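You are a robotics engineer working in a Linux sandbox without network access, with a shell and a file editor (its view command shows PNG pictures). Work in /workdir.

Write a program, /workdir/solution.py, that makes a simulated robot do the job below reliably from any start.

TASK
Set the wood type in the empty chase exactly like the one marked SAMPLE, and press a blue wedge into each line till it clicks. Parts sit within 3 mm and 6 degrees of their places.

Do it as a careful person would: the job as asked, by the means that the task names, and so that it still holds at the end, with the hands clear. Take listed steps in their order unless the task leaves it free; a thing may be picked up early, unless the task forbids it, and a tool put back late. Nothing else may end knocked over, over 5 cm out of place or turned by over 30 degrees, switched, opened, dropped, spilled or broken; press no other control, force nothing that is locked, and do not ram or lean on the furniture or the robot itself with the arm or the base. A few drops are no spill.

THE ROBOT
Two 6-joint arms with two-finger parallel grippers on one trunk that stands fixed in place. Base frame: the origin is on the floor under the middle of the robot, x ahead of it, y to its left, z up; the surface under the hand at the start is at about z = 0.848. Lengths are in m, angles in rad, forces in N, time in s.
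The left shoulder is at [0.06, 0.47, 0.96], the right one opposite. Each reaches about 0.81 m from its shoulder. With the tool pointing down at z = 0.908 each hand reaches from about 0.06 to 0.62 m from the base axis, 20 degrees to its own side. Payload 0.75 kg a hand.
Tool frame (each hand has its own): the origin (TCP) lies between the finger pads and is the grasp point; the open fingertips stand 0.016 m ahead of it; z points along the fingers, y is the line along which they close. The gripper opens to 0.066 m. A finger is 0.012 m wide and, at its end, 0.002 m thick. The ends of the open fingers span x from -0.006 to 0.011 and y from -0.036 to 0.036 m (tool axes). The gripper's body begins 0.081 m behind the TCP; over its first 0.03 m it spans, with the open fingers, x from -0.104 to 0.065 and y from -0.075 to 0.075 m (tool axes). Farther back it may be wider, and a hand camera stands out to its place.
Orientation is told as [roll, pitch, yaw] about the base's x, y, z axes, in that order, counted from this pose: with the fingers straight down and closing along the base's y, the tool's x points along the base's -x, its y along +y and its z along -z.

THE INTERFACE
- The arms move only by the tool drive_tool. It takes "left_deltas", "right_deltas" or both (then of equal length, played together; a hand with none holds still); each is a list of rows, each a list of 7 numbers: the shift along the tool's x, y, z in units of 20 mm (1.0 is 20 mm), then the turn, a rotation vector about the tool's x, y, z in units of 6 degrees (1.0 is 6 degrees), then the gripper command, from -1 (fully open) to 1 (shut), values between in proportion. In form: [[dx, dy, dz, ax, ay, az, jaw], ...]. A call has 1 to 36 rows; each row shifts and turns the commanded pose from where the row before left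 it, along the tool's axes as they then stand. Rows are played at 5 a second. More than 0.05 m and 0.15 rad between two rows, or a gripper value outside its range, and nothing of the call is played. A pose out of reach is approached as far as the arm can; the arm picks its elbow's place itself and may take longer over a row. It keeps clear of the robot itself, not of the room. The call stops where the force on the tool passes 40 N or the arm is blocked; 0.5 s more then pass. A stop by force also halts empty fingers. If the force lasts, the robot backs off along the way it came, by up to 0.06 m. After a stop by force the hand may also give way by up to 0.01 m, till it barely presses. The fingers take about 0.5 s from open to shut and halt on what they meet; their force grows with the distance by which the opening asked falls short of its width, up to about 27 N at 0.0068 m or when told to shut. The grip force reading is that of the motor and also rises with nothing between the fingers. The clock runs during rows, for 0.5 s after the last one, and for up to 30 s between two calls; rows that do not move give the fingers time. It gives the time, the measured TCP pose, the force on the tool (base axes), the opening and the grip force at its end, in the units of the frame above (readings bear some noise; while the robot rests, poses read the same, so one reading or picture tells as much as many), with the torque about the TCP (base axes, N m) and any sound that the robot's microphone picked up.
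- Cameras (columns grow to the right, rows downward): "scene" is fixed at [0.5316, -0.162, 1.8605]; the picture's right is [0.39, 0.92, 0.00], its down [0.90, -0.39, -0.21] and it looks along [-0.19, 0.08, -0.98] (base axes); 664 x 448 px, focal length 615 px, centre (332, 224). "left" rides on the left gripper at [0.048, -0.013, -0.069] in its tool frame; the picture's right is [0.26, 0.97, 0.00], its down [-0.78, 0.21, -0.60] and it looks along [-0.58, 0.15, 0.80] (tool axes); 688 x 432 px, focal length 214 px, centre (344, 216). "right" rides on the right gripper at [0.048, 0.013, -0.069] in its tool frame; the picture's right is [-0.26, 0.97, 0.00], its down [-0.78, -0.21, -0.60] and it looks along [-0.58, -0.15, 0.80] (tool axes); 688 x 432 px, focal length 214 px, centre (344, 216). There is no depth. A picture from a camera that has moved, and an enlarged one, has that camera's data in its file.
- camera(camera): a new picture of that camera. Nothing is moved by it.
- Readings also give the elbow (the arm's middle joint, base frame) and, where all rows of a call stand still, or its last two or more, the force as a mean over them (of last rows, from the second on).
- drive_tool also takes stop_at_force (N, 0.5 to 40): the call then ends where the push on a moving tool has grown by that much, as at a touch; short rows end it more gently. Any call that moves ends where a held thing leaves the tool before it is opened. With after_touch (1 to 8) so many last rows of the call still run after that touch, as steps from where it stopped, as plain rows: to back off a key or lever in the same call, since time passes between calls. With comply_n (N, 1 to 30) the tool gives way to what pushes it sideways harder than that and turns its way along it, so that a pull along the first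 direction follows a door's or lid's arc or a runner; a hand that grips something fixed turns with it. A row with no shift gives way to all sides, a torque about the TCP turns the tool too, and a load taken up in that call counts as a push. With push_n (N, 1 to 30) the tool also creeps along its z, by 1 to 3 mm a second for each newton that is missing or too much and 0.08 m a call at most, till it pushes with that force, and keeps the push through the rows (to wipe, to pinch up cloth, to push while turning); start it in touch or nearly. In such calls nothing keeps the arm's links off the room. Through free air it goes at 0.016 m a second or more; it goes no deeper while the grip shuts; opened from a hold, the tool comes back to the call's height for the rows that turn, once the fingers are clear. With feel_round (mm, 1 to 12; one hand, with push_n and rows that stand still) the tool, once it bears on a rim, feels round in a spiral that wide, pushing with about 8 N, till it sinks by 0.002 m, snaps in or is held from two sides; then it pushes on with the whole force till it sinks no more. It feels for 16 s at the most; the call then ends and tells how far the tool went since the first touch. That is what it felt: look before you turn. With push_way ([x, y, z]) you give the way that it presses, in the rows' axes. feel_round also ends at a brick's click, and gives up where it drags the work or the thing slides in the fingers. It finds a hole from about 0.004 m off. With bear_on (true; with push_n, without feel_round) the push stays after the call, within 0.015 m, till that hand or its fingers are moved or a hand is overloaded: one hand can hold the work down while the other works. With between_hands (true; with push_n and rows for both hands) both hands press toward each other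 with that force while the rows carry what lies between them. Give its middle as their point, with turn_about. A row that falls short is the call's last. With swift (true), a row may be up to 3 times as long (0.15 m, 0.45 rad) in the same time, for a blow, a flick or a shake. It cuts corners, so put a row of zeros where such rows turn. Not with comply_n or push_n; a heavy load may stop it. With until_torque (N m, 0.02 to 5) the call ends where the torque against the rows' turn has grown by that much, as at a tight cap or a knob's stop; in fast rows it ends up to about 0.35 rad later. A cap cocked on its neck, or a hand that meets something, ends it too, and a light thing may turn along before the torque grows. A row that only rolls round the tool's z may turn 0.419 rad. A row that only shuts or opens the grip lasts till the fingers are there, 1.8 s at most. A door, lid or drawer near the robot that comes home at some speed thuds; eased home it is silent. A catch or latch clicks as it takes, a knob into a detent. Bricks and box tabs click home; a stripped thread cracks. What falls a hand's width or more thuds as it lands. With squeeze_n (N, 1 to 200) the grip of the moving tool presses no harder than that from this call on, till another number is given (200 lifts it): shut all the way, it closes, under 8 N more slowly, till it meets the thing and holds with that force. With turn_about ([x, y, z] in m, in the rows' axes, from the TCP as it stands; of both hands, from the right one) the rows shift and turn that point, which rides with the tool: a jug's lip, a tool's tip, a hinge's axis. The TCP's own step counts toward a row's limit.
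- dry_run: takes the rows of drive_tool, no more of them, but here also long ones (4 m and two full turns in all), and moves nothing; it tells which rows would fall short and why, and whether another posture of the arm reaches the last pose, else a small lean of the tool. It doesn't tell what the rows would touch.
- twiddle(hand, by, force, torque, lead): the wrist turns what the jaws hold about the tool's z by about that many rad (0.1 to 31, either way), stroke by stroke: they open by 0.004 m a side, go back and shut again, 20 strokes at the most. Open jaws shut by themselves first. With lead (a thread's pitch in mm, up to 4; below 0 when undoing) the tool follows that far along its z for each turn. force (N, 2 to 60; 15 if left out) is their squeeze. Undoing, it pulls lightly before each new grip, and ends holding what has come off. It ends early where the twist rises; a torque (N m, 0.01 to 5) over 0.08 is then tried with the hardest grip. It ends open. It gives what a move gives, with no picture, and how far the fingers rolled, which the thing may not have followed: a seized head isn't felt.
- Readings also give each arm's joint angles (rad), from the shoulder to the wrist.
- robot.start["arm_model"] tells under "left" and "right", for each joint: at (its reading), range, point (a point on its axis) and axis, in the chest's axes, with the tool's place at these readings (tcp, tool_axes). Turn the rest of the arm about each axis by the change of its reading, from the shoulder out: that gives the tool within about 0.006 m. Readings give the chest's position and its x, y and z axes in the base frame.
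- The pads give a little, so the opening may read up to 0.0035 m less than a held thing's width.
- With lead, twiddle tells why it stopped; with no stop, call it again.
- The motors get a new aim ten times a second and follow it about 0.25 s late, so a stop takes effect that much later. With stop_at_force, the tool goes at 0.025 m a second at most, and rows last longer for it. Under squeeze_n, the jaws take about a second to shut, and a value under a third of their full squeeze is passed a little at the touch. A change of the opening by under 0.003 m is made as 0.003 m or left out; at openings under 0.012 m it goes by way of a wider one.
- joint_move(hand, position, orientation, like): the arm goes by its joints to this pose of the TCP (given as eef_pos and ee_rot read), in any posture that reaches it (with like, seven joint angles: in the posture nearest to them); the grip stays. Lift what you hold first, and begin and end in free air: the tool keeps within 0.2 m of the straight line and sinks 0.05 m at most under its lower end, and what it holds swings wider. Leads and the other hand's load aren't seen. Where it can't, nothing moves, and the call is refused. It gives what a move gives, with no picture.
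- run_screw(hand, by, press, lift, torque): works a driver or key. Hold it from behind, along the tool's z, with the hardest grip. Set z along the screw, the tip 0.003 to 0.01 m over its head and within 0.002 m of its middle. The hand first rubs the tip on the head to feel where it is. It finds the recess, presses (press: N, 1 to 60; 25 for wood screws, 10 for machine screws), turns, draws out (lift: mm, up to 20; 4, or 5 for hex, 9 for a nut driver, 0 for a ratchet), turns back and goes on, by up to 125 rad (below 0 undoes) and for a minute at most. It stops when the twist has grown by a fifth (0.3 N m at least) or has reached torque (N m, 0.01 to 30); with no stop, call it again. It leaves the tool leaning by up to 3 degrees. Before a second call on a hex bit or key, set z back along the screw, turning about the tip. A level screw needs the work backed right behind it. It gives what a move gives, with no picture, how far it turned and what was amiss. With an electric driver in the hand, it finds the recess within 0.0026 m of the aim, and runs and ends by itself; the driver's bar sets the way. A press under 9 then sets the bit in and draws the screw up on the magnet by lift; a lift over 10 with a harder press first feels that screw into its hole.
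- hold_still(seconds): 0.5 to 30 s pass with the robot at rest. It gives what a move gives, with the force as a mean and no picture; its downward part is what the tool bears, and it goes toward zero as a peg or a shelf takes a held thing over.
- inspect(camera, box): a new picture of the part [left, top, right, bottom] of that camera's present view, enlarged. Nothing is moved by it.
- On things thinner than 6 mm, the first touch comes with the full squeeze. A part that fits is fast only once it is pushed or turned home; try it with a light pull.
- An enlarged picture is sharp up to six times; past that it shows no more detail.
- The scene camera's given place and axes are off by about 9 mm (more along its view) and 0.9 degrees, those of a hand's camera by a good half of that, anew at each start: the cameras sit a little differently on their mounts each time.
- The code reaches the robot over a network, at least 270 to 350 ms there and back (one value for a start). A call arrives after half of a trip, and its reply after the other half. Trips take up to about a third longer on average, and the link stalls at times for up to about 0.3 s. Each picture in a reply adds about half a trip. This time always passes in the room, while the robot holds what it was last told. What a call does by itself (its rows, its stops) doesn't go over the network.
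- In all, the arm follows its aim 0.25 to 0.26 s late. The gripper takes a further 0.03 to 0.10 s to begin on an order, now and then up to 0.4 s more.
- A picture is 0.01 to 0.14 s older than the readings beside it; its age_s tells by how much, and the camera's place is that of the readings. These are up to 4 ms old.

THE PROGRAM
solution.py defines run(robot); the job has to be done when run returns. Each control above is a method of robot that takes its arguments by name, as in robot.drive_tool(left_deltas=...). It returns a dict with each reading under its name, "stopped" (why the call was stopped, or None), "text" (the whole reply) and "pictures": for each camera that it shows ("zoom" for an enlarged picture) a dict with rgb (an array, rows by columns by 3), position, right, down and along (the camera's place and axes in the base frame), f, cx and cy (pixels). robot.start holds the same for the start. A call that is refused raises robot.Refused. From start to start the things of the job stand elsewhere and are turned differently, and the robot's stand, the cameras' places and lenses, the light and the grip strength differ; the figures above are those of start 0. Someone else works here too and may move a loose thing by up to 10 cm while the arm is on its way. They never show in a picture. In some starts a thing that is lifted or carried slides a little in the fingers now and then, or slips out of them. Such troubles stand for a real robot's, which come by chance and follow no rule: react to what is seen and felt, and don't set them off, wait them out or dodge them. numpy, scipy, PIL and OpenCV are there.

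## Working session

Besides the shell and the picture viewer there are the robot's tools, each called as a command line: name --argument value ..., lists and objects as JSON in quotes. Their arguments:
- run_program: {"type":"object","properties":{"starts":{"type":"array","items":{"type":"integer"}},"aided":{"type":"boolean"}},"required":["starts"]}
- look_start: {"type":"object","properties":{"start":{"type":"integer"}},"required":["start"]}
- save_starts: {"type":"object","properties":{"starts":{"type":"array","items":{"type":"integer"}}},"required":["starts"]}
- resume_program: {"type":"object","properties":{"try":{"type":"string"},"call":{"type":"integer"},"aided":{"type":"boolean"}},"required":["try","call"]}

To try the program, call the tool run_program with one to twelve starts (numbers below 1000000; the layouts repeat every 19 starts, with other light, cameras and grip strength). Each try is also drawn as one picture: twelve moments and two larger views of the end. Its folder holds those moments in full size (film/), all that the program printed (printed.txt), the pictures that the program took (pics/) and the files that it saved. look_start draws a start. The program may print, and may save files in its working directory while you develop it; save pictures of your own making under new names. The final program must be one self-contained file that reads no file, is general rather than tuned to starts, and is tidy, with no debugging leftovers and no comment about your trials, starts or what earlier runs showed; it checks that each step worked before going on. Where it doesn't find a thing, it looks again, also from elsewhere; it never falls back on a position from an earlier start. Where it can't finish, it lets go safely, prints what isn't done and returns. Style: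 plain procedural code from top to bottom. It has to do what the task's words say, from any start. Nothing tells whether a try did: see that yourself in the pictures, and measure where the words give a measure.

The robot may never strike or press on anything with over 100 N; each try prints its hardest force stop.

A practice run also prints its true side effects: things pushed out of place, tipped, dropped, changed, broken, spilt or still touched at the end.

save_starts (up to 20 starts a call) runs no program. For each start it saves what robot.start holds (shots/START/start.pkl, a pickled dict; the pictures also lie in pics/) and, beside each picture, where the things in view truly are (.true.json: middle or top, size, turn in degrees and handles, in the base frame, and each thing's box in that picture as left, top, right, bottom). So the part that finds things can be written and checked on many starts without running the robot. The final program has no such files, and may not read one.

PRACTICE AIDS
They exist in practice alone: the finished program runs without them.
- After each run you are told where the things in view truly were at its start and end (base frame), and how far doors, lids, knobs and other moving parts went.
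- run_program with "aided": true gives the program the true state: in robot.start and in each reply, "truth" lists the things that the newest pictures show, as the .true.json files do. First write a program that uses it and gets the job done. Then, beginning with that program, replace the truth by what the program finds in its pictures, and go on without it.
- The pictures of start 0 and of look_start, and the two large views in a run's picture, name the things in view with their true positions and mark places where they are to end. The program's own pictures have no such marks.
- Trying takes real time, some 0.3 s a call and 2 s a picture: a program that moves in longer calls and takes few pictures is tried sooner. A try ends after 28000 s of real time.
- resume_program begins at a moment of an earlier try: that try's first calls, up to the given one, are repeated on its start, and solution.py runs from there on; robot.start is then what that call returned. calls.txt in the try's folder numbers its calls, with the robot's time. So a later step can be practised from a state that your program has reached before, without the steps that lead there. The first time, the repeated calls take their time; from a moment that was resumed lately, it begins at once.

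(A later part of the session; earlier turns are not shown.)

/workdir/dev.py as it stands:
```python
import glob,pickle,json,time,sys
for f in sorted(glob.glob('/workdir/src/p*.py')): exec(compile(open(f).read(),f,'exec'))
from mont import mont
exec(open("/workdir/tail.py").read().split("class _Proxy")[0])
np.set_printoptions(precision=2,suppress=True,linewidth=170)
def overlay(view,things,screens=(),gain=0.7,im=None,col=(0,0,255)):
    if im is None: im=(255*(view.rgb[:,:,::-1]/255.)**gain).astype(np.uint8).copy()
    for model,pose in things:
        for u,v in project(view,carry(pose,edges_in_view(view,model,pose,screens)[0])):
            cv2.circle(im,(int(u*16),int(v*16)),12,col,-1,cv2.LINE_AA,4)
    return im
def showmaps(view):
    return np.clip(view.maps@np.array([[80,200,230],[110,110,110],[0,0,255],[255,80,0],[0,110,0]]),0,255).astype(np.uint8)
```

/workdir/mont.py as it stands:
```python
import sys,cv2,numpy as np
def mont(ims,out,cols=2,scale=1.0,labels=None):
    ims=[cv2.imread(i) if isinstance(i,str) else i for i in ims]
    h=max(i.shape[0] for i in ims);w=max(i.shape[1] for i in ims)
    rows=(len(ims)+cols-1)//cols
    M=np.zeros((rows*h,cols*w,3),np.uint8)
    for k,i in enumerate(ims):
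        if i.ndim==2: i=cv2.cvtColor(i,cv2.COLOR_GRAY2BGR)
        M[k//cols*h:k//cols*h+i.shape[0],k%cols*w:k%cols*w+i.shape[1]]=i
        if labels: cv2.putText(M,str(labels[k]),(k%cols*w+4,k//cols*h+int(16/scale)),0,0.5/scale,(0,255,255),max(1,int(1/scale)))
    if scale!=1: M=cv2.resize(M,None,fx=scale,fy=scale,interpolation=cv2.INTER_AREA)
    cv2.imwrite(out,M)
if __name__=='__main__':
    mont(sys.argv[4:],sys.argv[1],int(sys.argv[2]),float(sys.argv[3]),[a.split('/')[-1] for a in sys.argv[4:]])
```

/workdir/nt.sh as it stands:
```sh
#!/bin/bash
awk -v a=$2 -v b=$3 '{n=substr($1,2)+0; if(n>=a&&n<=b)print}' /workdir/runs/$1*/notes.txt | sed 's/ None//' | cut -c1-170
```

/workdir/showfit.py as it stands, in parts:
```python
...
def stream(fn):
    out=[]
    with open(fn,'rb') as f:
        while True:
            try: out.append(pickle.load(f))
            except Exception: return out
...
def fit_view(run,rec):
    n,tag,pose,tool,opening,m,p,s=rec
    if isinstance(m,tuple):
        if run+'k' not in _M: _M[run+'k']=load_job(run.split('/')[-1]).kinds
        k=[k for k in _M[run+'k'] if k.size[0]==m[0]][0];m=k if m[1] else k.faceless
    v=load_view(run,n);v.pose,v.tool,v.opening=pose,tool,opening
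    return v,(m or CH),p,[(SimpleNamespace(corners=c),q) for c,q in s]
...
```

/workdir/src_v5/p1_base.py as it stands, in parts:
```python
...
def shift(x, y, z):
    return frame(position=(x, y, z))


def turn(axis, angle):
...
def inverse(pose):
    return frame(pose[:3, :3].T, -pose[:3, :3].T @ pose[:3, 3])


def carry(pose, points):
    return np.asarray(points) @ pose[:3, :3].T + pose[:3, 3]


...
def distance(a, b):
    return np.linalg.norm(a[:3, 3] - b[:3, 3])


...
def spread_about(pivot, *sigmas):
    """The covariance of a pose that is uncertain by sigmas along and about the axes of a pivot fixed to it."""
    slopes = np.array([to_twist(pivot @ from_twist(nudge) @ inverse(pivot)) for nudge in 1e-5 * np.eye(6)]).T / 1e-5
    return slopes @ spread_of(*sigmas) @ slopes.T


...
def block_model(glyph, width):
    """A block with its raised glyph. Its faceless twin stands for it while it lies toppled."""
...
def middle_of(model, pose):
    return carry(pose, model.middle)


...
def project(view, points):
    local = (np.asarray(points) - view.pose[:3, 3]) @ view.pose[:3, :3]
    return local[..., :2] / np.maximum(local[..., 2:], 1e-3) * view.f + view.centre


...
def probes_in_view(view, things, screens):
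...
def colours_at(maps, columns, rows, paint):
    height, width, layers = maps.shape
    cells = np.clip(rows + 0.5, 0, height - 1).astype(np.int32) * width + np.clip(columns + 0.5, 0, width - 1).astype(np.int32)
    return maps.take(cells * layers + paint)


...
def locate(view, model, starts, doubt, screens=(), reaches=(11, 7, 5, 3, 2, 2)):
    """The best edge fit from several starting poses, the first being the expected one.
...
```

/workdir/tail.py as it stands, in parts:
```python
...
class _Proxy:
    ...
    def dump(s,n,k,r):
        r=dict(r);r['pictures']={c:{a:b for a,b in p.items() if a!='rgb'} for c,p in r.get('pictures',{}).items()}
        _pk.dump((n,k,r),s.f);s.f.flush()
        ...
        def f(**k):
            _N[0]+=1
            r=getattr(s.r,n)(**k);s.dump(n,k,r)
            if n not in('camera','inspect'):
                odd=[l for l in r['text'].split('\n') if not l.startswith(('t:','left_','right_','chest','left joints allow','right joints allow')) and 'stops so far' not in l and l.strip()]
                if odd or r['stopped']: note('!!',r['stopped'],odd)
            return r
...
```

```bash
cd /workdir && ./nt.sh 024_start7 78 110 | grep -v "check" | cut -c1-220; echo ...; ./nt.sh 024_start3 620 660 | grep -v check | cut -c1-220; echo ...;  ./nt.sh 024_start5 610 650 | grep -v check | cut -c1-220
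```

```text
#78 put 2.00 [-1.1 0.1 0.3 4.1 -3.0 1.8] (2.20 -1.20 5.30)
#79 put 6.00 [0.5 1.1 -1.3 7.0 -8.0 3.7] (-0.90 2.10 6.70)
#84 chase [396.8 -199.5 868.2] -92.94 0.98
#86 identify 27.06 [330.1 98.6 872.2] -89.39 [0.0 -0.0 1.0] [98.3 98.3] True True
#86 survey 19 missing 0
#86 STEP right 27.06 [330.1 98.6] [445.5 -264.3] cost 0.20 tilt [20.0 20.0] True [0.0 -0.0 1.0] [0.0 0.0 1.0]
#88 rough right 27.06 blur 16.07 [-5.6 11.9 -9.7 49.9 -15.8 86.3] 1.00
#90 sight right 27.06 blur 3.67 [-2.9 -0.9 -0.6 15.9 -22.0 19.5] 0.99
#94 SETBACK the hand did not get to its place
#97 chase [396.8 -199.5 868.2] -92.94 0.98
#98 survey 19 missing 0
#98 STEP right 27.06 [330.1 98.6] [445.5 -264.3] cost 0.32 tilt [25.0 25.0] True [0.0 -0.0 1.0] [0.0 0.0 1.0]
#100 sight right 27.06 blur 2.26 [-0.4 -0.8 -0.5 4.6 -2.8 14.7] 0.99
#102 at grasp [-0.6 -0.1 0.4 -2.9 -1.8 4.5]
#103 shut 28.90 30.00 33.40
#105 held right 27.06 [-0.2 -0.1 1.3 1.5 37.8 -6.1] 0.97
#107 sight right 179.10 blur 4.68 [1.3 -8.8 -0.7 -22.3 -9.3 22.1] 0.93
#108 held right 27.06 [0.0 -0.1 -0.0 1.0 19.4 -4.8] 0.96
...
#620 seat [8.0 0.5 2.2 1.5 -2.2 5.6] (-11.30 -3.00 1.50)
#621 seat [-0.5 0.2 -0.8 -0.1 2.9 -0.1] (-0.60 1.60 6.10)
#626 chase [425.0 -155.1 830.3] -84.03 0.93
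#627 survey 7 missing 0
#627 STEP left 28.33 [576.2 22.5] [408.8 42.3] cost 3.71 tilt [35.0 35.0] False [-0.0 -0.0 1.0] [0.0 0.0 1.0]
#630 sight left 28.33 blur 2.47 [-1.3 0.4 -2.4 6.1 11.4 14.0] 0.99
#637 SETBACK the hand did not get to its place
#641 chase [425.0 -155.1 830.3] -84.03 0.94
#642 survey 7 missing 0
#642 STEP left 28.33 [576.2 22.5] [408.8 42.3] cost 3.76 tilt [35.0 35.0] False [-0.0 -0.0 1.0] [0.0 0.0 1.0]
#645 sight left 28.33 blur 2.15 [-0.5 -0.1 -1.3 4.4 4.7 10.6] 0.99
#647 at grasp [0.9 0.7 1.1 1.4 3.4 -3.7]
#648 shut 26.90 28.33 30.00
#650 held left 28.33 [0.7 -0.1 -1.0 0.9 30.5 1.2] 0.95
#652 held left 28.33 [-1.3 -0.3 2.3 2.7 13.8 -8.6] 0.94
#654 put -2.00 [-0.2 0.8 3.8 0.6 0.4 3.9] (1.30 -3.50 4.30)
#655 put 2.00 [0.1 1.2 1.1 6.4 -2.4 4.2] (2.50 -4.20 7.30)
#656 put 6.00 [0.9 2.3 0.8 11.2 -6.8 4.5] (-0.70 -0.10 10.30)
...
#610 press 6 [-0.5 0.5 0.5] (4.20 5.40 18.40)
#611 !! (heard: snap)
#611 press 8 [-0.8 0.6 -0.3] (6.10 8.50 22.90)
#615 chase [373.7 -263.7 852.6] -80.31 0.97
#616 survey 2 missing 0
#616 STEP right 16.00 [496.5 -9.3] [362.4 -197.8] cost 0.98 tilt [30.0 30.0] True [0.0 -0.0 1.0] [-0.0 0.0 1.0]
#618 sight right 16.00 blur 2.36 [0.4 0.3 -0.3 0.5 -3.0 -3.8] 1.00
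#620 at grasp [-0.6 -0.2 0.9 0.4 -3.8 7.4]
#621 shut 28.90 30.00 28.40
#623 held right 16.00 [-0.6 -0.5 0.7 0.1 -41.0 -5.8] 1.00
#625 sight right 179.10 blur 2.20 [0.0 0.1 -0.4 -4.2 4.6 -0.7] 0.75
#625 SETBACK a thing is not where it was last seen
#628 chase [373.7 -263.7 852.6] -80.32 0.97
#629 survey 1 missing 0
#631 held right 16.00 [-0.5 -0.5 2.4 0.5 11.6 -5.8] 1.00
#633 put -2.00 [-0.1 0.1 1.2 6.5 1.1 0.2] (-0.20 3.00 4.20)
#634 put 2.00 [-0.8 -0.2 -0.6 -1.1 -0.5 4.9] (5.70 19.00 1.60)
#640 chase [373.8 -263.7 852.6] -80.37 0.97
#642 identify 16.00 [332.5 -58.5 856.6] 139.45 [0.0 -0.0 1.0] [99.7 99.7] True True
#642 survey 2 missing 0
#642 STEP right 16.00 [332.5 -58.5] [362.6 -197.8] cost 0.00 tilt [15.0 15.0] True [0.0 -0.0 1.0] [-0.0 0.0 1.0]
#644 sight right 16.00 blur 2.29 [0.2 0.4 0.8 0.5 8.7 -3.3] 1.00
#647 at grasp [-0.6 -1.0 1.9 -1.7 1.4 1.1]
#648 shut 28.90 30.00 27.70
#650 held right 16.00 [-1.4 -0.4 2.8 0.1 42.8 0.7] 0.99
```

```bash
cd /workdir && cat showfit.py | head -40; python3 showfit.py 024_start13 379 381 402 404 414 417 431 444 451 776 798 830
```

```text
exec(open('/workdir/dev.py').read())
import os
_M={}
def stream(fn):
    out=[]
    with open(fn,'rb') as f:
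        while True:
            try: out.append(pickle.load(f))
            except Exception: return out
import zlib
class Refused(Exception): pass
def load_job(run,n=None):
    fs=sorted(glob.glob('/workdir/runs/%s/job*.z'%run),key=lambda f:int(f.split('job')[-1][:-2]))
    f=fs[0] if n is None else max((f for f in fs if int(f.split('job')[-1][:-2])<=n),key=lambda f:int(f.split('job')[-1][:-2]))
    return SimpleNamespace(**pickle.loads(zlib.decompress(open(f,'rb').read())))
def load_view(run,n):
    if run not in _M:
        calls=[k for k,r in enumerate(stream(run+'/log.pkl')) if r[0] in('camera','inspect')]
        files=sorted((f for f in glob.glob(run+'/pics/*.png') if not os.path.basename(f).startswith('000')),key=lambda f:int(os.path.basename(f).split('_')[0]))
        _M[run]=dict(zip(calls[::-1],files[::-1]))
    fn=_M[run][n]
    j=json.load(open(fn[:-4]+'.json'));j=dict(j);j['rgb']=cv2.imread(fn)[:,:,::-1].copy()
    return view_of(j)
def fit_view(run,rec):
    n,tag,pose,tool,opening,m,p,s=rec
    if isinstance(m,tuple):
        if run+'k' not in _M: _M[run+'k']=load_job(run.split('/')[-1]).kinds
        k=[k for k in _M[run+'k'] if k.size[0]==m[0]][0];m=k if m[1] else k.faceless
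    v=load_view(run,n);v.pose,v.tool,v.opening=pose,tool,opening
    return v,(m or CH),p,[(SimpleNamespace(corners=c),q) for c,q in s]
CH=chase_model()
if __name__=='__main__':
    run=glob.glob('/workdir/runs/'+sys.argv[1]+'*')[0];ns=[int(a) for a in sys.argv[2:]]
    ims=[]
    recs={r[0]:r for r in stream(run+'/fits.pkl')}
    os.system('rm -f /workdir/v/f.png');pc=[k for k,r in enumerate(stream(run+'/log.pkl')) if r[0] in('camera','inspect')]
    for n in ns:
        n=min(pc,key=lambda k:abs(k-n))
        if n in recs:
            v,m,p,s=fit_view(run,recs[n]);im=overlay(v,[(m,p)],s)
```

View /workdir/v/f.png

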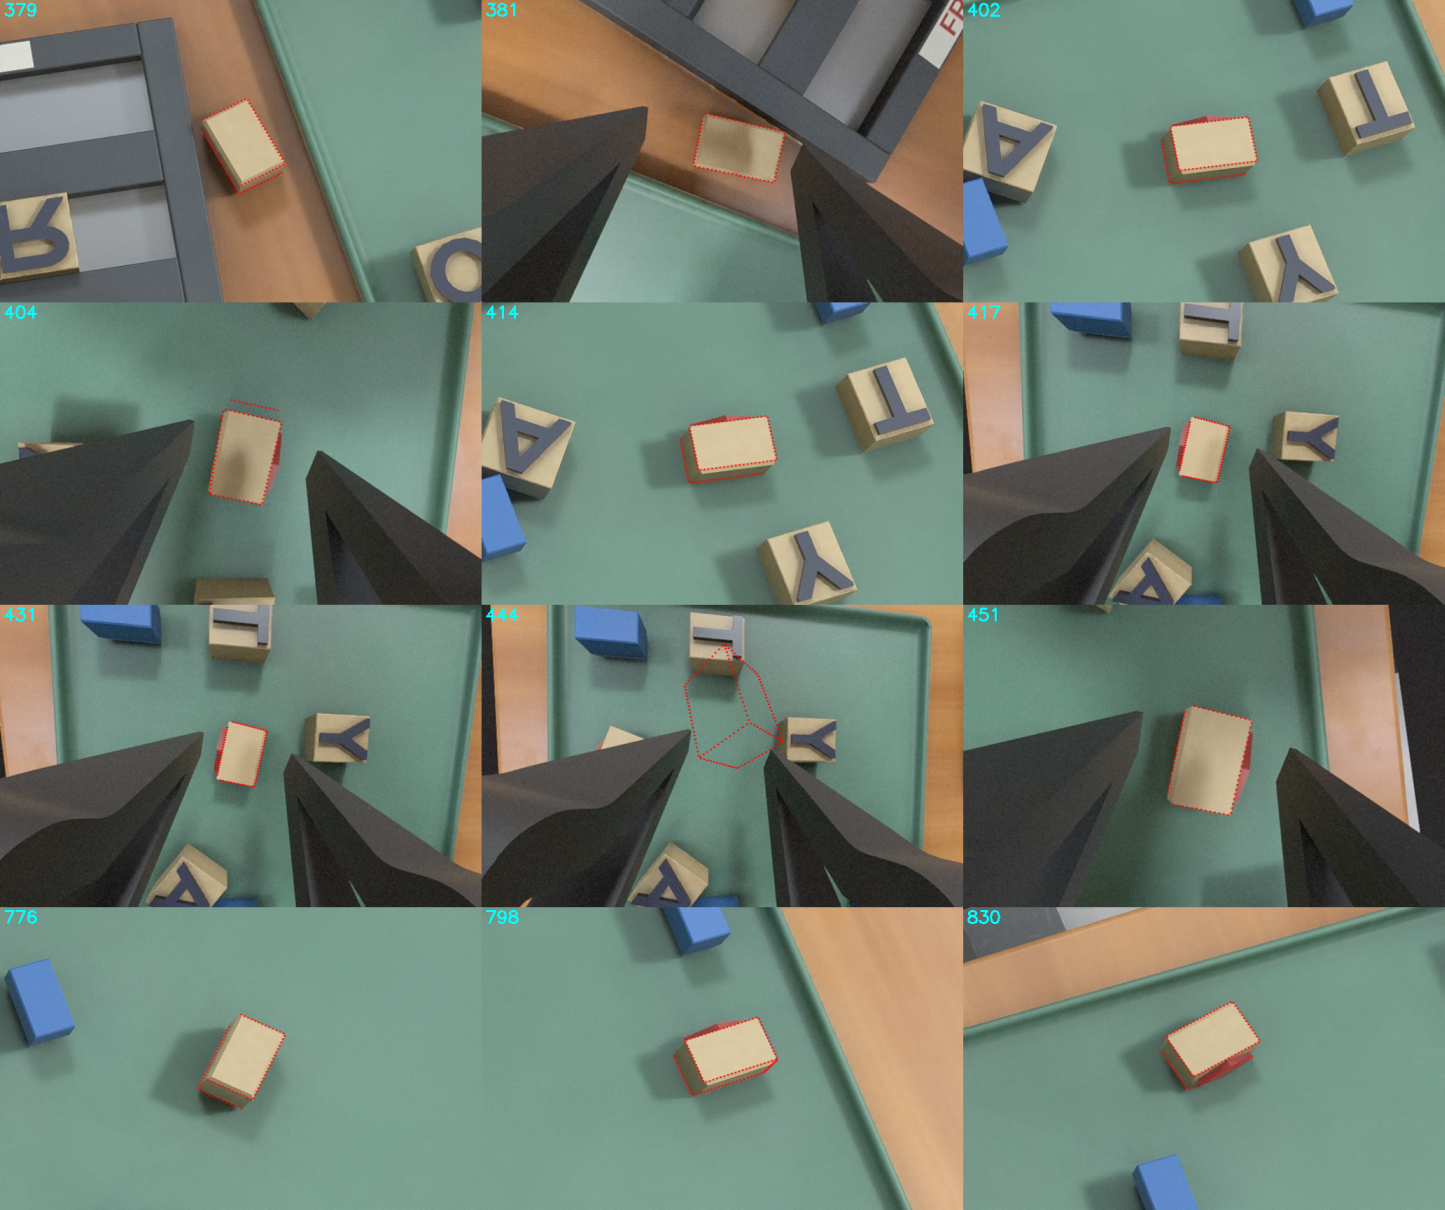

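```bash
cd /workdir && cat dev.py; sed -n 40,60p showfit.py; cat ed.py; for r in runs/0{17,18,19,20,21,22,23,24}_*; do n=$(grep -E " identify " $r/notes.txt 2>/dev/null | grep -v " 16.00 " | grep -vE "\[-?0.0 -?0.0 1.0\]" | wc -l); [ "$n" != 0 ] && echo $r $n; done
```

```text
import glob,pickle,json,time,sys
for f in sorted(glob.glob('/workdir/src/p*.py')): exec(compile(open(f).read(),f,'exec'))
from mont import mont
exec(open("/workdir/tail.py").read().split("class _Proxy")[0])
np.set_printoptions(precision=2,suppress=True,linewidth=170)
def overlay(view,things,screens=(),gain=0.7,im=None,col=(0,0,255)):
    if im is None: im=(255*(view.rgb[:,:,::-1]/255.)**gain).astype(np.uint8).copy()
    for model,pose in things:
        for u,v in project(view,carry(pose,edges_in_view(view,model,pose,screens)[0])):
            cv2.circle(im,(int(u*16),int(v*16)),12,col,-1,cv2.LINE_AA,4)
    return im
def showmaps(view):
    return np.clip(view.maps@np.array([[80,200,230],[110,110,110],[0,0,255],[255,80,0],[0,110,0]]),0,255).astype(np.uint8)
            v,m,p,s=fit_view(run,recs[n]);im=overlay(v,[(m,p)],s)
        else: im=overlay(load_view(run,n),[])
        im=cv2.resize(im,(688,432));cv2.putText(im,str(n),(5,22),0,0.8,(255,255,0),2);ims.append(im)
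    c=1 if len(ims)==1 else 2 if len(ims)<=4 else 3
    while len(ims)%c: ims.append(ims[0]*0)
    out=np.vstack([np.hstack(ims[i:i+c]) for i in range(0,len(ims),c)])
    if c==3: out=cv2.resize(out,None,fx=0.7,fy=0.7,interpolation=cv2.INTER_AREA)
    cv2.imwrite('/workdir/v/f.png',out)
import glob
def rep(old,new,count=1):
    hits=[f for f in sorted(glob.glob('/workdir/src/p*.py')) if old in open(f).read()]
    assert len(hits)==1,('hits',hits,old[:80])
    s=open(hits[0]).read(); assert count==0 or s.count(old)==count,(s.count(old),old[:80])
    open(hits[0],'w').write(s.replace(old,new))
def redef(name,new):
    import re
    for f in sorted(glob.glob('/workdir/src/p*.py')):
        s=open(f).read();m=re.search(r'^def '+name+r'\(.*?(?=^\S|\Z)',s[:],re.S|re.M) if False else None
        i=s.find('\ndef '+name+'(')
        if i<0: continue
        j=s.find('\n\n\n',i+1)
        j=len(s) if j<0 else j+3
        open(f,'w').write(s[:i+1]+(new.strip('\n')+'\n\n\n' if new.strip() else '')+s[j:]);return
    raise KeyError(name)
runs/017_start1 16
runs/018_start1 51
runs/019_start1 12
runs/019_start13 66
runs/019_start5 22
runs/019_start8 13
runs/020_start18 1
runs/020_start23 5
runs/020_start28 11
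runs/024_start13 28
runs/024_start16 1
runs/024_start3 2
runs/024_start5 1
```

```bash
cd /workdir && cat > t24.py <<'E'
import sys;A=sys.argv;sys.argv=['x'];__name__='m'
exec(open('/workdir/showfit.py').read())
out=[]
for run in ['017_start1','018_start1','019_start1','019_start13','019_start5','019_start8','020_start28','024_start13','024_start16','024_start3','024_start5']:
    run='/workdir/runs/'+run;last=[]
    try:
        for rec in stream(run+'/fits.pkl'):
            if rec[1]!='identify' or not isinstance(rec[5],tuple) or abs(rec[5][0]-0.016)<1e-6 or rec[6][2,2]>0.9999: continue
            v,m,p,s=fit_view(run,rec)
            if any(np.linalg.norm(middle_of(m,p)-q)<0.004 for q in last): continue
            last.append(middle_of(m,p))
            kind=block_model(m.glyph,m.size[0])
            out.append((run.split('/')[-1],rec[0],v,kind,p,s))
    except Exception as e: print(run,e)
print(len(out));pickle.dump(out,open('t24.pkl','wb'))
E
export OMP_NUM_THREADS=1; python3 t24.py
cat > t25.py <<'E'
exec(open('/workdir/dev.py').read())
recs=pickle.load(open('t24.pkl','rb'))
def ink(view,model,pose,screens):
    points,paint,weight=probes_in_view(view,[(model,pose)],screens)
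    shown=colours_at(view.maps,*project(view,points).T,paint)-0.4
    return shown@(weight*(paint==model.glyph.colour))/max(np.abs(weight).sum(),1)
ims=[]
for i,(run,n,view,kind,pose,screens) in enumerate(recs):
    pivot=shift(*kind.middle);doubt=spread_about(pivot,0.001,0.001,0.001,0.02,0.02,0.02)
    poses=[pose@pivot@turn(ax,q*np.pi/2)@turn('z',h*np.pi/2)@inverse(pivot) for ax,q in (('x',0),('x',1),('x',2),('x',3),('y',1),('y',3)) for h in range(4)]
    fits=[locate(view,kind,[w],doubt,screens,(5,3,2)) for w in poses]
    sc=np.array([(f[1],ink(view,kind,f[0],screens)) for f in fits])
    tot=sc[:,0]+sc[:,1];g=tot.reshape(6,4).argmax(axis=1)+4*np.arange(6)
    print(i,run,n,'%.0f'%(kind.size[0]*1e3),pose[2,:3].round(1),'|',' '.join('%.1f%+.1f'%(a*100,b*100) for a,b in sc[g]),'->',tot.argmax()//4)
    best=fits[tot.argmax()][0]
    im=overlay(view,[(kind,best)],screens)
    for P,col in ((pose,(255,0,0)),(best,(0,255,255))):
        a,b=project(view,carry(P,[kind.middle,kind.middle+[0,0,0.02]]));cv2.arrowedLine(im,tuple(a.astype(int)),tuple(b.astype(int)),col,1,cv2.LINE_AA)
    r=int(0.03*view.f/distance(view.pose,pose));im=cv2.resize(cv2.getRectSubPix(im,(2*r,2*r),tuple(map(float,a))),(200,200))
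    cv2.putText(im,'%d %.1f>%.1f'%(i,pose[2,2],best[2,2]),(3,14),0,0.5,(255,255,255),1);ims.append(im)
while len(ims)%8: ims.append(ims[0]*0)
cv2.imwrite('v/f.png',np.vstack([np.hstack(ims[i:i+8]) for i in range(0,len(ims),8)]))
E
python3 t25.py
```

```text
102
0 019_start1 150 31 [-0.  1.  0.] | 85.5+2.7 67.9+0.0 87.4+0.9 54.2-7.9 52.4-0.6 50.5-2.1 -> 2
1 019_start1 170 31 [-0.  0. -1.] | 96.5+0.0 67.0-2.7 79.7-10.8 71.5-0.6 65.2-1.3 65.5-1.8 -> 0
2 019_start1 190 31 [0. 1. 0.] | 88.2+1.2 62.8+0.0 84.5+1.4 51.3-8.6 50.4-0.7 49.2-1.7 -> 0
3 019_start1 210 31 [-0.  0. -1.] | 96.1+0.0 67.2-2.3 79.6-10.8 70.8-0.6 64.5-1.3 64.1-1.6 -> 0
4 019_start1 285 24 [-0.   0.4  0.9] | 93.2+14.1 63.7-0.3 80.8+0.0 62.2+0.0 65.9-1.1 67.0-0.9 -> 0
5 019_start1 366 20 [-0. -0. -1.] | 100.0+0.0 73.1-2.9 85.5-8.7 77.1-0.7 92.0-1.4 92.0-1.4 -> 0
6 019_start1 386 20 [0.  1.  0.1] | 94.0+0.7 68.2+0.0 92.5-1.4 54.4-8.5 93.0-1.2 93.0-1.4 -> 0
7 019_start1 530 14 [-0.1  1.   0. ] | 97.5+1.2 70.7+0.0 95.5-1.1 61.2-5.7 67.6+1.9 66.0-0.7 -> 0
8 019_start1 632 20 [0.  1.  0.1] | 98.1+1.8 68.0+0.0 95.8-1.4 54.1-8.4 96.1-1.2 95.5-1.6 -> 0
9 019_start1 733 29 [-1.  0. -0.] | 98.9+3.2 55.8-1.1 95.1-2.1 51.2-3.4 68.6+0.0 54.8-8.4 -> 0
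10 019_start1 788 27 [-0.1  1.   0. ] | 96.0+3.0 66.6+0.0 93.4-1.8 53.9-7.4 57.2+0.8 56.7-1.2 -> 0
11 019_start13 128 31 [ 0. -0. -1.] | 99.5+0.0 62.2-1.6 82.9-10.0 66.9-0.3 65.7-0.4 59.9-3.4 -> 0
12 019_start13 154 31 [-1. -0. -0.] | 91.9+1.5 52.3+0.7 95.3+0.6 57.5-0.1 61.5+0.0 47.5-8.1 -> 2
13 019_start13 176 31 [ 0. -0. -1.] | 99.6+0.0 60.9-1.9 83.0-9.9 65.6-0.3 68.4-0.4 61.8-2.9 -> 0
14 019_start13 199 31 [-1. -0. -0.] | 93.4+1.4 52.8+0.3 96.8+0.2 56.7-0.4 61.0+0.0 46.6-8.3 -> 2
15 019_start13 221 31 [ 0. -0. -1.] | 99.7+0.0 65.1-0.4 82.8-10.1 59.3-3.3 67.8-0.3 61.4-3.4 -> 0
16 019_start13 245 31 [-1. -0. -0.] | 89.7+2.6 52.4+1.0 92.7+0.4 55.9-0.3 60.8+0.0 46.5-7.8 -> 2
17 019_start13 266 31 [ 0.  0. -1.] | 99.4+0.0 64.0-1.6 82.6-10.1 68.9-0.3 63.7-0.7 58.1-3.4 -> 0
18 019_start13 312 31 [ 0. -0. -1.] | 99.8+0.0 63.4-0.6 83.1-9.9 59.1-3.1 68.8-0.3 64.6+0.3 -> 0
19 019_start13 358 31 [ 0.  0. -1.] | 99.3+0.0 61.4+0.5 82.8-10.1 66.3-0.3 58.3-0.6 53.3-3.0 -> 0
20 019_start13 380 31 [-1. -0. -0.] | 92.9+1.1 52.9+1.4 96.5+0.3 56.8-0.4 62.3+0.0 47.5-8.1 -> 2
21 019_start13 442 31 [ 0.  0. -1.] | 99.7+0.0 64.1-1.7 82.8-10.2 69.2-0.2 63.3-0.4 58.0-3.4 -> 0
22 019_start13 464 31 [-1. -0. -0.] | 94.2+2.0 50.5+0.2 97.2+0.5 53.9-0.1 59.7+0.0 45.1-7.7 -> 2
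23 019_start13 484 31 [ 0.  0. -1.] | 99.8+0.0 63.4-2.9 83.0-10.1 69.3-0.3 64.4-0.4 58.9-3.1 -> 0
24 019_start13 525 31 [ 0.  0. -1.] | 98.9+0.0 63.1+0.4 82.4-10.1 67.1-0.3 62.4-0.7 57.4-3.7 -> 0
25 019_start13 588 31 [-1. -0. -0.] | 93.9+1.7 52.1+0.3 97.2+0.3 55.7-0.4 62.4+0.0 47.4-8.1 -> 2
26 019_start13 692 31 [ 0.  0. -1.] | 99.5+0.0 62.7+0.3 82.8-10.0 67.5-0.3 58.1-0.8 53.9-2.7 -> 0
27 019_start13 916 23 [0.  1.  0.1] | 97.4+3.0 70.5+0.0 97.4+3.0 60.2-3.9 80.0+2.9 77.3-1.8 -> 2
28 019_start13 1040 23 [-0.1  1.   0. ] | 83.0+2.3 66.2+0.0 84.0+3.0 54.9-2.4 58.5+0.0 58.3-0.9 -> 2
29 019_start13 1061 23 [-0.  0. -1.] | 98.6+0.0 74.5-0.4 82.8-9.4 70.4-0.8 86.9+0.3 87.9-0.4 -> 0
30 019_start13 1104 23 [-1. -0. -0.] | 95.3+1.5 56.8-3.2 97.7+0.9 62.4-0.3 84.8+0.0 70.4-8.1 -> 2
31 019_start13 1125 23 [-0.  0. -1.] | 99.4+0.0 75.9-0.4 83.2-9.7 71.2-1.8 84.6-0.4 86.6-0.2 -> 0
32 019_start13 1149 23 [-1. -0. -0.] | 95.5+3.6 58.4+3.2 96.9+0.6 60.9-0.3 85.4+0.0 71.1-7.4 -> 0
33 019_start13 1168 23 [ 0.  0. -1.] | 99.1+0.0 66.9-2.4 83.5-9.4 70.9-0.4 91.3+1.8 92.4-0.6 -> 0
34 019_start13 1207 23 [-0.  0. -1.] | 99.0+0.0 73.9-0.4 83.4-9.4 70.5-0.4 88.0+1.3 92.8-0.4 -> 0
35 019_start13 1229 23 [-1. -0. -0.] | 94.4+0.8 54.8-1.2 96.8+0.6 59.5-0.3 84.6+0.0 71.4-8.3 -> 2
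36 019_start13 1247 23 [-0. -0. -1.] | 99.6+0.0 77.6-0.3 83.0-10.0 72.8-1.5 89.0-0.3 91.1+0.1 -> 0
37 019_start13 1268 23 [-1.  0. -0.] | 97.4+2.0 61.8-0.3 94.9-1.7 59.1+1.9 80.4+0.0 63.3-10.0 -> 0
38 019_start13 1336 23 [-0.  1.  0.] | 94.3+6.4 72.8+0.0 91.0+0.3 61.0-4.2 72.0+2.2 72.3-0.3 -> 0
39 019_start13 1356 23 [-0.  0. -1.] | 99.9+0.0 58.4-1.6 83.9-9.6 58.4-1.7 89.1+5.8 89.6-0.5 -> 0
40 019_start13 1400 23 [ 0.  0. -1.] | 98.5+0.0 62.3-1.6 83.2-9.2 65.5-0.3 87.6+5.2 87.7-0.5 -> 0
41 019_start13 1420 23 [-1.  0. -0.] | 96.3+2.5 55.5-0.3 93.5-1.7 53.3+2.7 76.0+0.0 59.3-10.1 -> 0
42 019_start13 1498 31 [-1.  0. -0.] | 83.6+1.8 44.2-0.4 83.0-0.2 42.5-1.4 62.9+0.0 49.3-6.8 -> 0
43 019_start13 1663 19 [-0.1  0.   1. ] | 26.7-10.3 31.5-2.9 26.9+0.0 31.8-0.9 32.9-1.2 31.5-2.4 -> 4
44 019_start13 1664 19 [ 0.2  0.1 -1. ] | 79.3+0.0 61.3-1.5 66.3-9.8 61.3-1.7 78.2-1.9 77.0-1.4 -> 0
45 019_start13 1691 19 [ 0.4  0.  -0.9] | 77.6+0.0 42.4-1.6 69.0-8.8 42.7-1.4 76.4-0.3 68.1-5.3 -> 0
46 019_start13 1701 19 [0.  1.  0.2] | 49.0+0.0 44.2+0.0 44.3-3.6 43.7-2.9 50.6-6.1 52.7+0.0 -> 5
47 019_start13 1702 19 [-1.  0. -0.] | 94.0+0.0 44.2-3.1 80.7-8.0 48.0-0.6 95.1+0.2 84.7-6.3 -> 4
48 019_start13 1710 19 [-0.   0.8  0.7] | 51.2-7.8 54.5+0.0 53.9+0.0 44.5-7.7 52.4-2.2 53.4-1.4 -> 1
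49 019_start13 1720 19 [-0.1  1.   0.2] | 64.3-2.3 55.9+0.0 64.5-1.3 44.0-9.3 61.3-1.9 63.1-1.3 -> 2
50 019_start5 237 23 [ 0.  1. -0.] | 97.9+2.8 68.5+0.0 98.0+3.9 59.4-4.2 76.1+1.8 72.0-2.3 -> 2
51 019_start5 263 23 [ 0. -0. -1.] | 99.2+0.0 81.7-0.4 82.0-10.3 78.2-1.8 91.4+0.8 89.8-1.5 -> 0
52 019_start5 286 23 [-1.  0. -0.] | 98.2+2.0 65.8-0.3 95.4-1.9 62.0-1.3 83.2+0.0 70.2-7.4 -> 0
53 019_start5 423 29 [-0.1  1.   0. ] | 99.9+4.1 65.5+0.0 96.7-1.3 51.5-7.8 47.2-1.3 46.0-2.0 -> 0
54 019_start5 722 19 [-0.4  0.4  0.8] | 52.9-7.8 45.6-0.1 55.6+0.0 41.4-4.7 55.3-0.3 48.7-4.2 -> 2
55 019_start5 723 19 [0. 1. 0.] | 30.4-3.4 26.2+0.0 30.7-0.5 26.1-8.9 30.1-1.2 30.1-1.2 -> 2
56 019_start5 726 19 [ 0.2 -0.2  1. ] | 75.0+7.1 53.0-3.9 68.4+0.0 56.3-0.3 65.4-2.2 65.1-1.3 -> 0
57 019_start5 727 19 [-0.   1.   0.1] | 29.2-4.9 26.6+0.0 29.7-0.3 26.1-8.6 29.5-1.3 29.5-1.3 -> 2
58 019_start5 741 19 [ 0.2 -0.3 -0.9] | 50.5+0.0 38.3-6.5 39.9-6.8 48.0+0.0 44.2-4.4 50.4-0.1 -> 0
59 019_start5 743 19 [-0.3 -0.  -0.9] | 51.3+0.0 39.7-7.1 38.9-7.7 50.5+0.0 50.1-0.7 47.6-3.1 -> 0
60 019_start5 744 19 [-0.8  0.2  0.5] | 53.8-0.7 45.8-0.2 52.7-0.7 36.9-6.3 53.9+0.0 37.8-9.9 -> 4
61 019_start5 745 19 [ 0.6  0.2 -0.8] | 51.9+0.0 39.9-1.6 32.4-12.1 39.7-1.8 49.4+0.0 48.3-0.2 -> 0
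62 019_start5 759 19 [-0.3  0.1  0.9] | 61.8-8.6 49.5-1.5 68.3+0.0 49.0-1.8 65.1-0.6 60.7-3.9 -> 2
63 019_start5 760 19 [-0.2  1.   0. ] | 67.6-1.5 65.3+0.0 67.8-1.4 55.8-8.5 64.9-0.1 60.1-6.2 -> 2
64 019_start5 765 19 [-0.5 -0.3  0.8] | 36.7-5.1 36.6-0.9 38.0+0.0 35.6-2.0 38.5+0.0 22.8-9.9 -> 4
65 019_start5 766 19 [-0.3  0.7  0.6] | 42.0-5.4 42.4-0.1 44.0-0.1 35.2-4.8 44.6+0.0 32.9-7.4 -> 4
66 019_start5 767 19 [0.3 1.  0. ] | 32.8-8.1 34.9+0.0 33.1+0.0 34.2-7.2 33.3-1.4 33.3-1.4 -> 1
67 019_start5 769 19 [ 0.1 -0.4 -0.9] | 50.5+0.0 41.1-1.4 37.3-8.1 41.2-1.4 41.9-6.2 50.3-0.1 -> 0
68 019_start5 770 19 [-0.9  0.4  0.3] | 58.2-0.7 58.7+0.0 57.1-1.6 47.4-7.3 58.6+0.0 44.2-8.8 -> 1
69 019_start5 795 19 [-0.4  0.   0.9] | 92.2+8.0 51.5-1.4 82.7+0.0 51.7-1.1 82.9-0.7 78.9-4.4 -> 0
70 019_start8 151 31 [ 0.  1. -0.] | 93.1+9.3 69.2+0.0 90.0+0.0 54.5-8.3 55.6-0.4 53.0-1.8 -> 0
71 019_start8 173 31 [ 0. -0. -1.] | 99.2+0.0 65.6-1.0 81.5-10.6 63.6-1.8 78.7-0.4 72.3-0.5 -> 0
72 019_start8 195 31 [-1. -0.  0.] | 95.4+0.3 42.6-2.6 97.8+1.9 51.3-0.1 54.1+0.0 40.2-8.4 -> 2
73 019_start8 214 31 [-0.  0. -1.] | 99.1+0.0 69.3+1.8 82.1-10.2 73.1-0.4 58.1-3.7 62.6-0.8 -> 0
74 019_start8 255 31 [-0.  0. -1.] | 99.4+0.0 57.2-5.3 82.2-10.3 66.6-0.3 57.0-4.7 64.2-0.5 -> 0
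75 019_start8 296 31 [ 0.  0. -1.] | 99.5+0.0 69.3-5.0 82.1-10.5 78.8-0.3 52.4-1.6 51.2-2.5 -> 0
76 019_start8 319 31 [-1. -0.  0.] | 95.6+0.0 41.4-4.9 98.2+2.0 50.1-0.1 55.1+0.0 41.1-8.4 -> 2
77 019_start8 367 31 [-1.  0. -0.] | 97.9+2.4 50.1-0.3 94.8-2.1 44.4-1.2 55.9+0.0 41.1-9.2 -> 0
78 019_start8 556 23 [-0.   0.5  0.9] | 91.6+13.0 76.4-0.2 80.9+0.0 70.5-2.5 65.4+4.1 65.2-0.4 -> 0
79 020_start28 673 13 [0. 0. 1.] | 90.3+9.3 49.6+1.7 84.0+0.0 49.7+1.5 66.3+0.0 66.7+11.7 -> 0
80 020_start28 739 29 [ 0. -0.  1.] | 70.8+3.5 40.5+1.7 68.6+0.0 41.4+0.4 54.1-0.3 53.4+12.0 -> 0
81 020_start28 999 13 [ 0.3  1.  -0.1] | 85.3+0.5 61.4+0.0 85.2-0.6 52.5-5.0 54.6+0.7 54.6-1.5 -> 0
82 020_start28 1049 29 [0.2 0.1 1. ] | 63.4+14.8 41.3-1.8 52.2+0.0 43.0+1.4 45.4+9.1 43.6+0.0 -> 0
83 020_start28 1269 13 [ 0.4  0.  -0.9] | 84.4+0.0 68.1+0.3 79.2+5.0 68.2+1.5 56.4+1.8 54.4-1.9 -> 0
84 020_start28 1474 13 [-0.1 -0.1 -1. ] | 79.2+0.0 49.7-1.5 67.8-6.9 50.8-0.9 74.9+0.0 74.0-0.7 -> 0
85 020_start28 1496 29 [-1.  -0.  -0.2] | 82.9+0.9 38.9-2.0 81.3-1.3 39.3-2.1 66.3+0.0 49.4-13.2 -> 0
86 020_start28 1554 29 [-1.  -0.  -0.2] | 83.9+1.8 40.1-2.2 81.1-1.6 40.5-1.9 67.0+0.0 50.9-12.5 -> 0
87 020_start28 1591 29 [-1.  -0.  -0.2] | 81.4+0.9 38.9-2.5 80.9-1.3 39.9-1.5 68.0+0.0 50.5-13.5 -> 0
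88 024_start13 379 19 [-0. -0. -1.] | 99.5+0.0 72.5-0.6 84.3-8.9 68.3-3.2 97.1-1.4 96.5-1.8 -> 0
89 024_start13 402 19 [ 0.  0. -1.] | 98.0+0.0 61.2-4.0 83.6-8.7 67.0-0.4 96.4+0.9 91.7-3.4 -> 0
90 024_start13 441 19 [ 0.  0. -1.] | 97.8+0.0 61.2-4.0 83.4-8.7 67.0-0.4 96.3+0.9 91.4-3.4 -> 0
91 024_start13 449 19 [-0. -0. -1.] | 96.2+0.0 59.9-3.3 82.0-8.5 63.6-0.6 97.4+0.5 91.0-4.1 -> 4
92 024_start13 473 19 [ 0. -0. -1.] | 95.8+0.0 59.4-3.3 81.6-8.5 63.6-0.6 96.7+0.4 90.2-4.1 -> 4
93 024_start13 588 19 [ 0. -0. -1.] | 95.4+0.0 63.6-0.6 81.2-8.5 59.3-3.3 90.4-4.0 96.6+0.5 -> 5
94 024_start13 637 19 [ 0. -0. -1.] | 95.8+0.0 60.0-3.3 81.5-8.6 63.6-0.6 96.7+0.6 90.4-4.0 -> 4
95 024_start13 776 19 [ 0. -0. -1.] | 98.7+0.0 72.9-0.3 84.0-8.9 66.1-4.8 94.7-1.5 94.6-1.7 -> 0
96 024_start13 798 19 [-0. -0. -1.] | 94.9+0.0 62.0-5.0 80.9-8.5 70.4-0.2 92.7+1.2 89.1-2.6 -> 0
97 024_start13 830 19 [ 1. -0. -0.] | 89.7+3.0 56.4-0.3 86.1-1.1 49.3-4.5 67.8-8.6 82.6+0.0 -> 0
98 024_start16 390 24 [ 0.  -0.5  0.8] | 89.6+13.6 48.1-3.3 75.9+0.0 59.2+1.2 65.5+0.9 61.7-1.1 -> 0
99 024_start3 319 20 [-1.  0.  0.] | 89.5+4.8 60.5-3.3 84.8-0.9 64.5-0.5 85.5+0.0 70.6-8.5 -> 0
100 024_start3 342 20 [-1.  0.  0.] | 97.8-0.1 61.2-1.3 94.4-2.8 61.3-1.2 95.1+0.0 79.9-9.1 -> 0
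101 024_start5 340 29 [0.  0.7 0.7] | 91.8+16.9 72.2+0.0 78.1+0.0 59.6-7.1 40.6+1.3 37.9-2.1 -> 0
```

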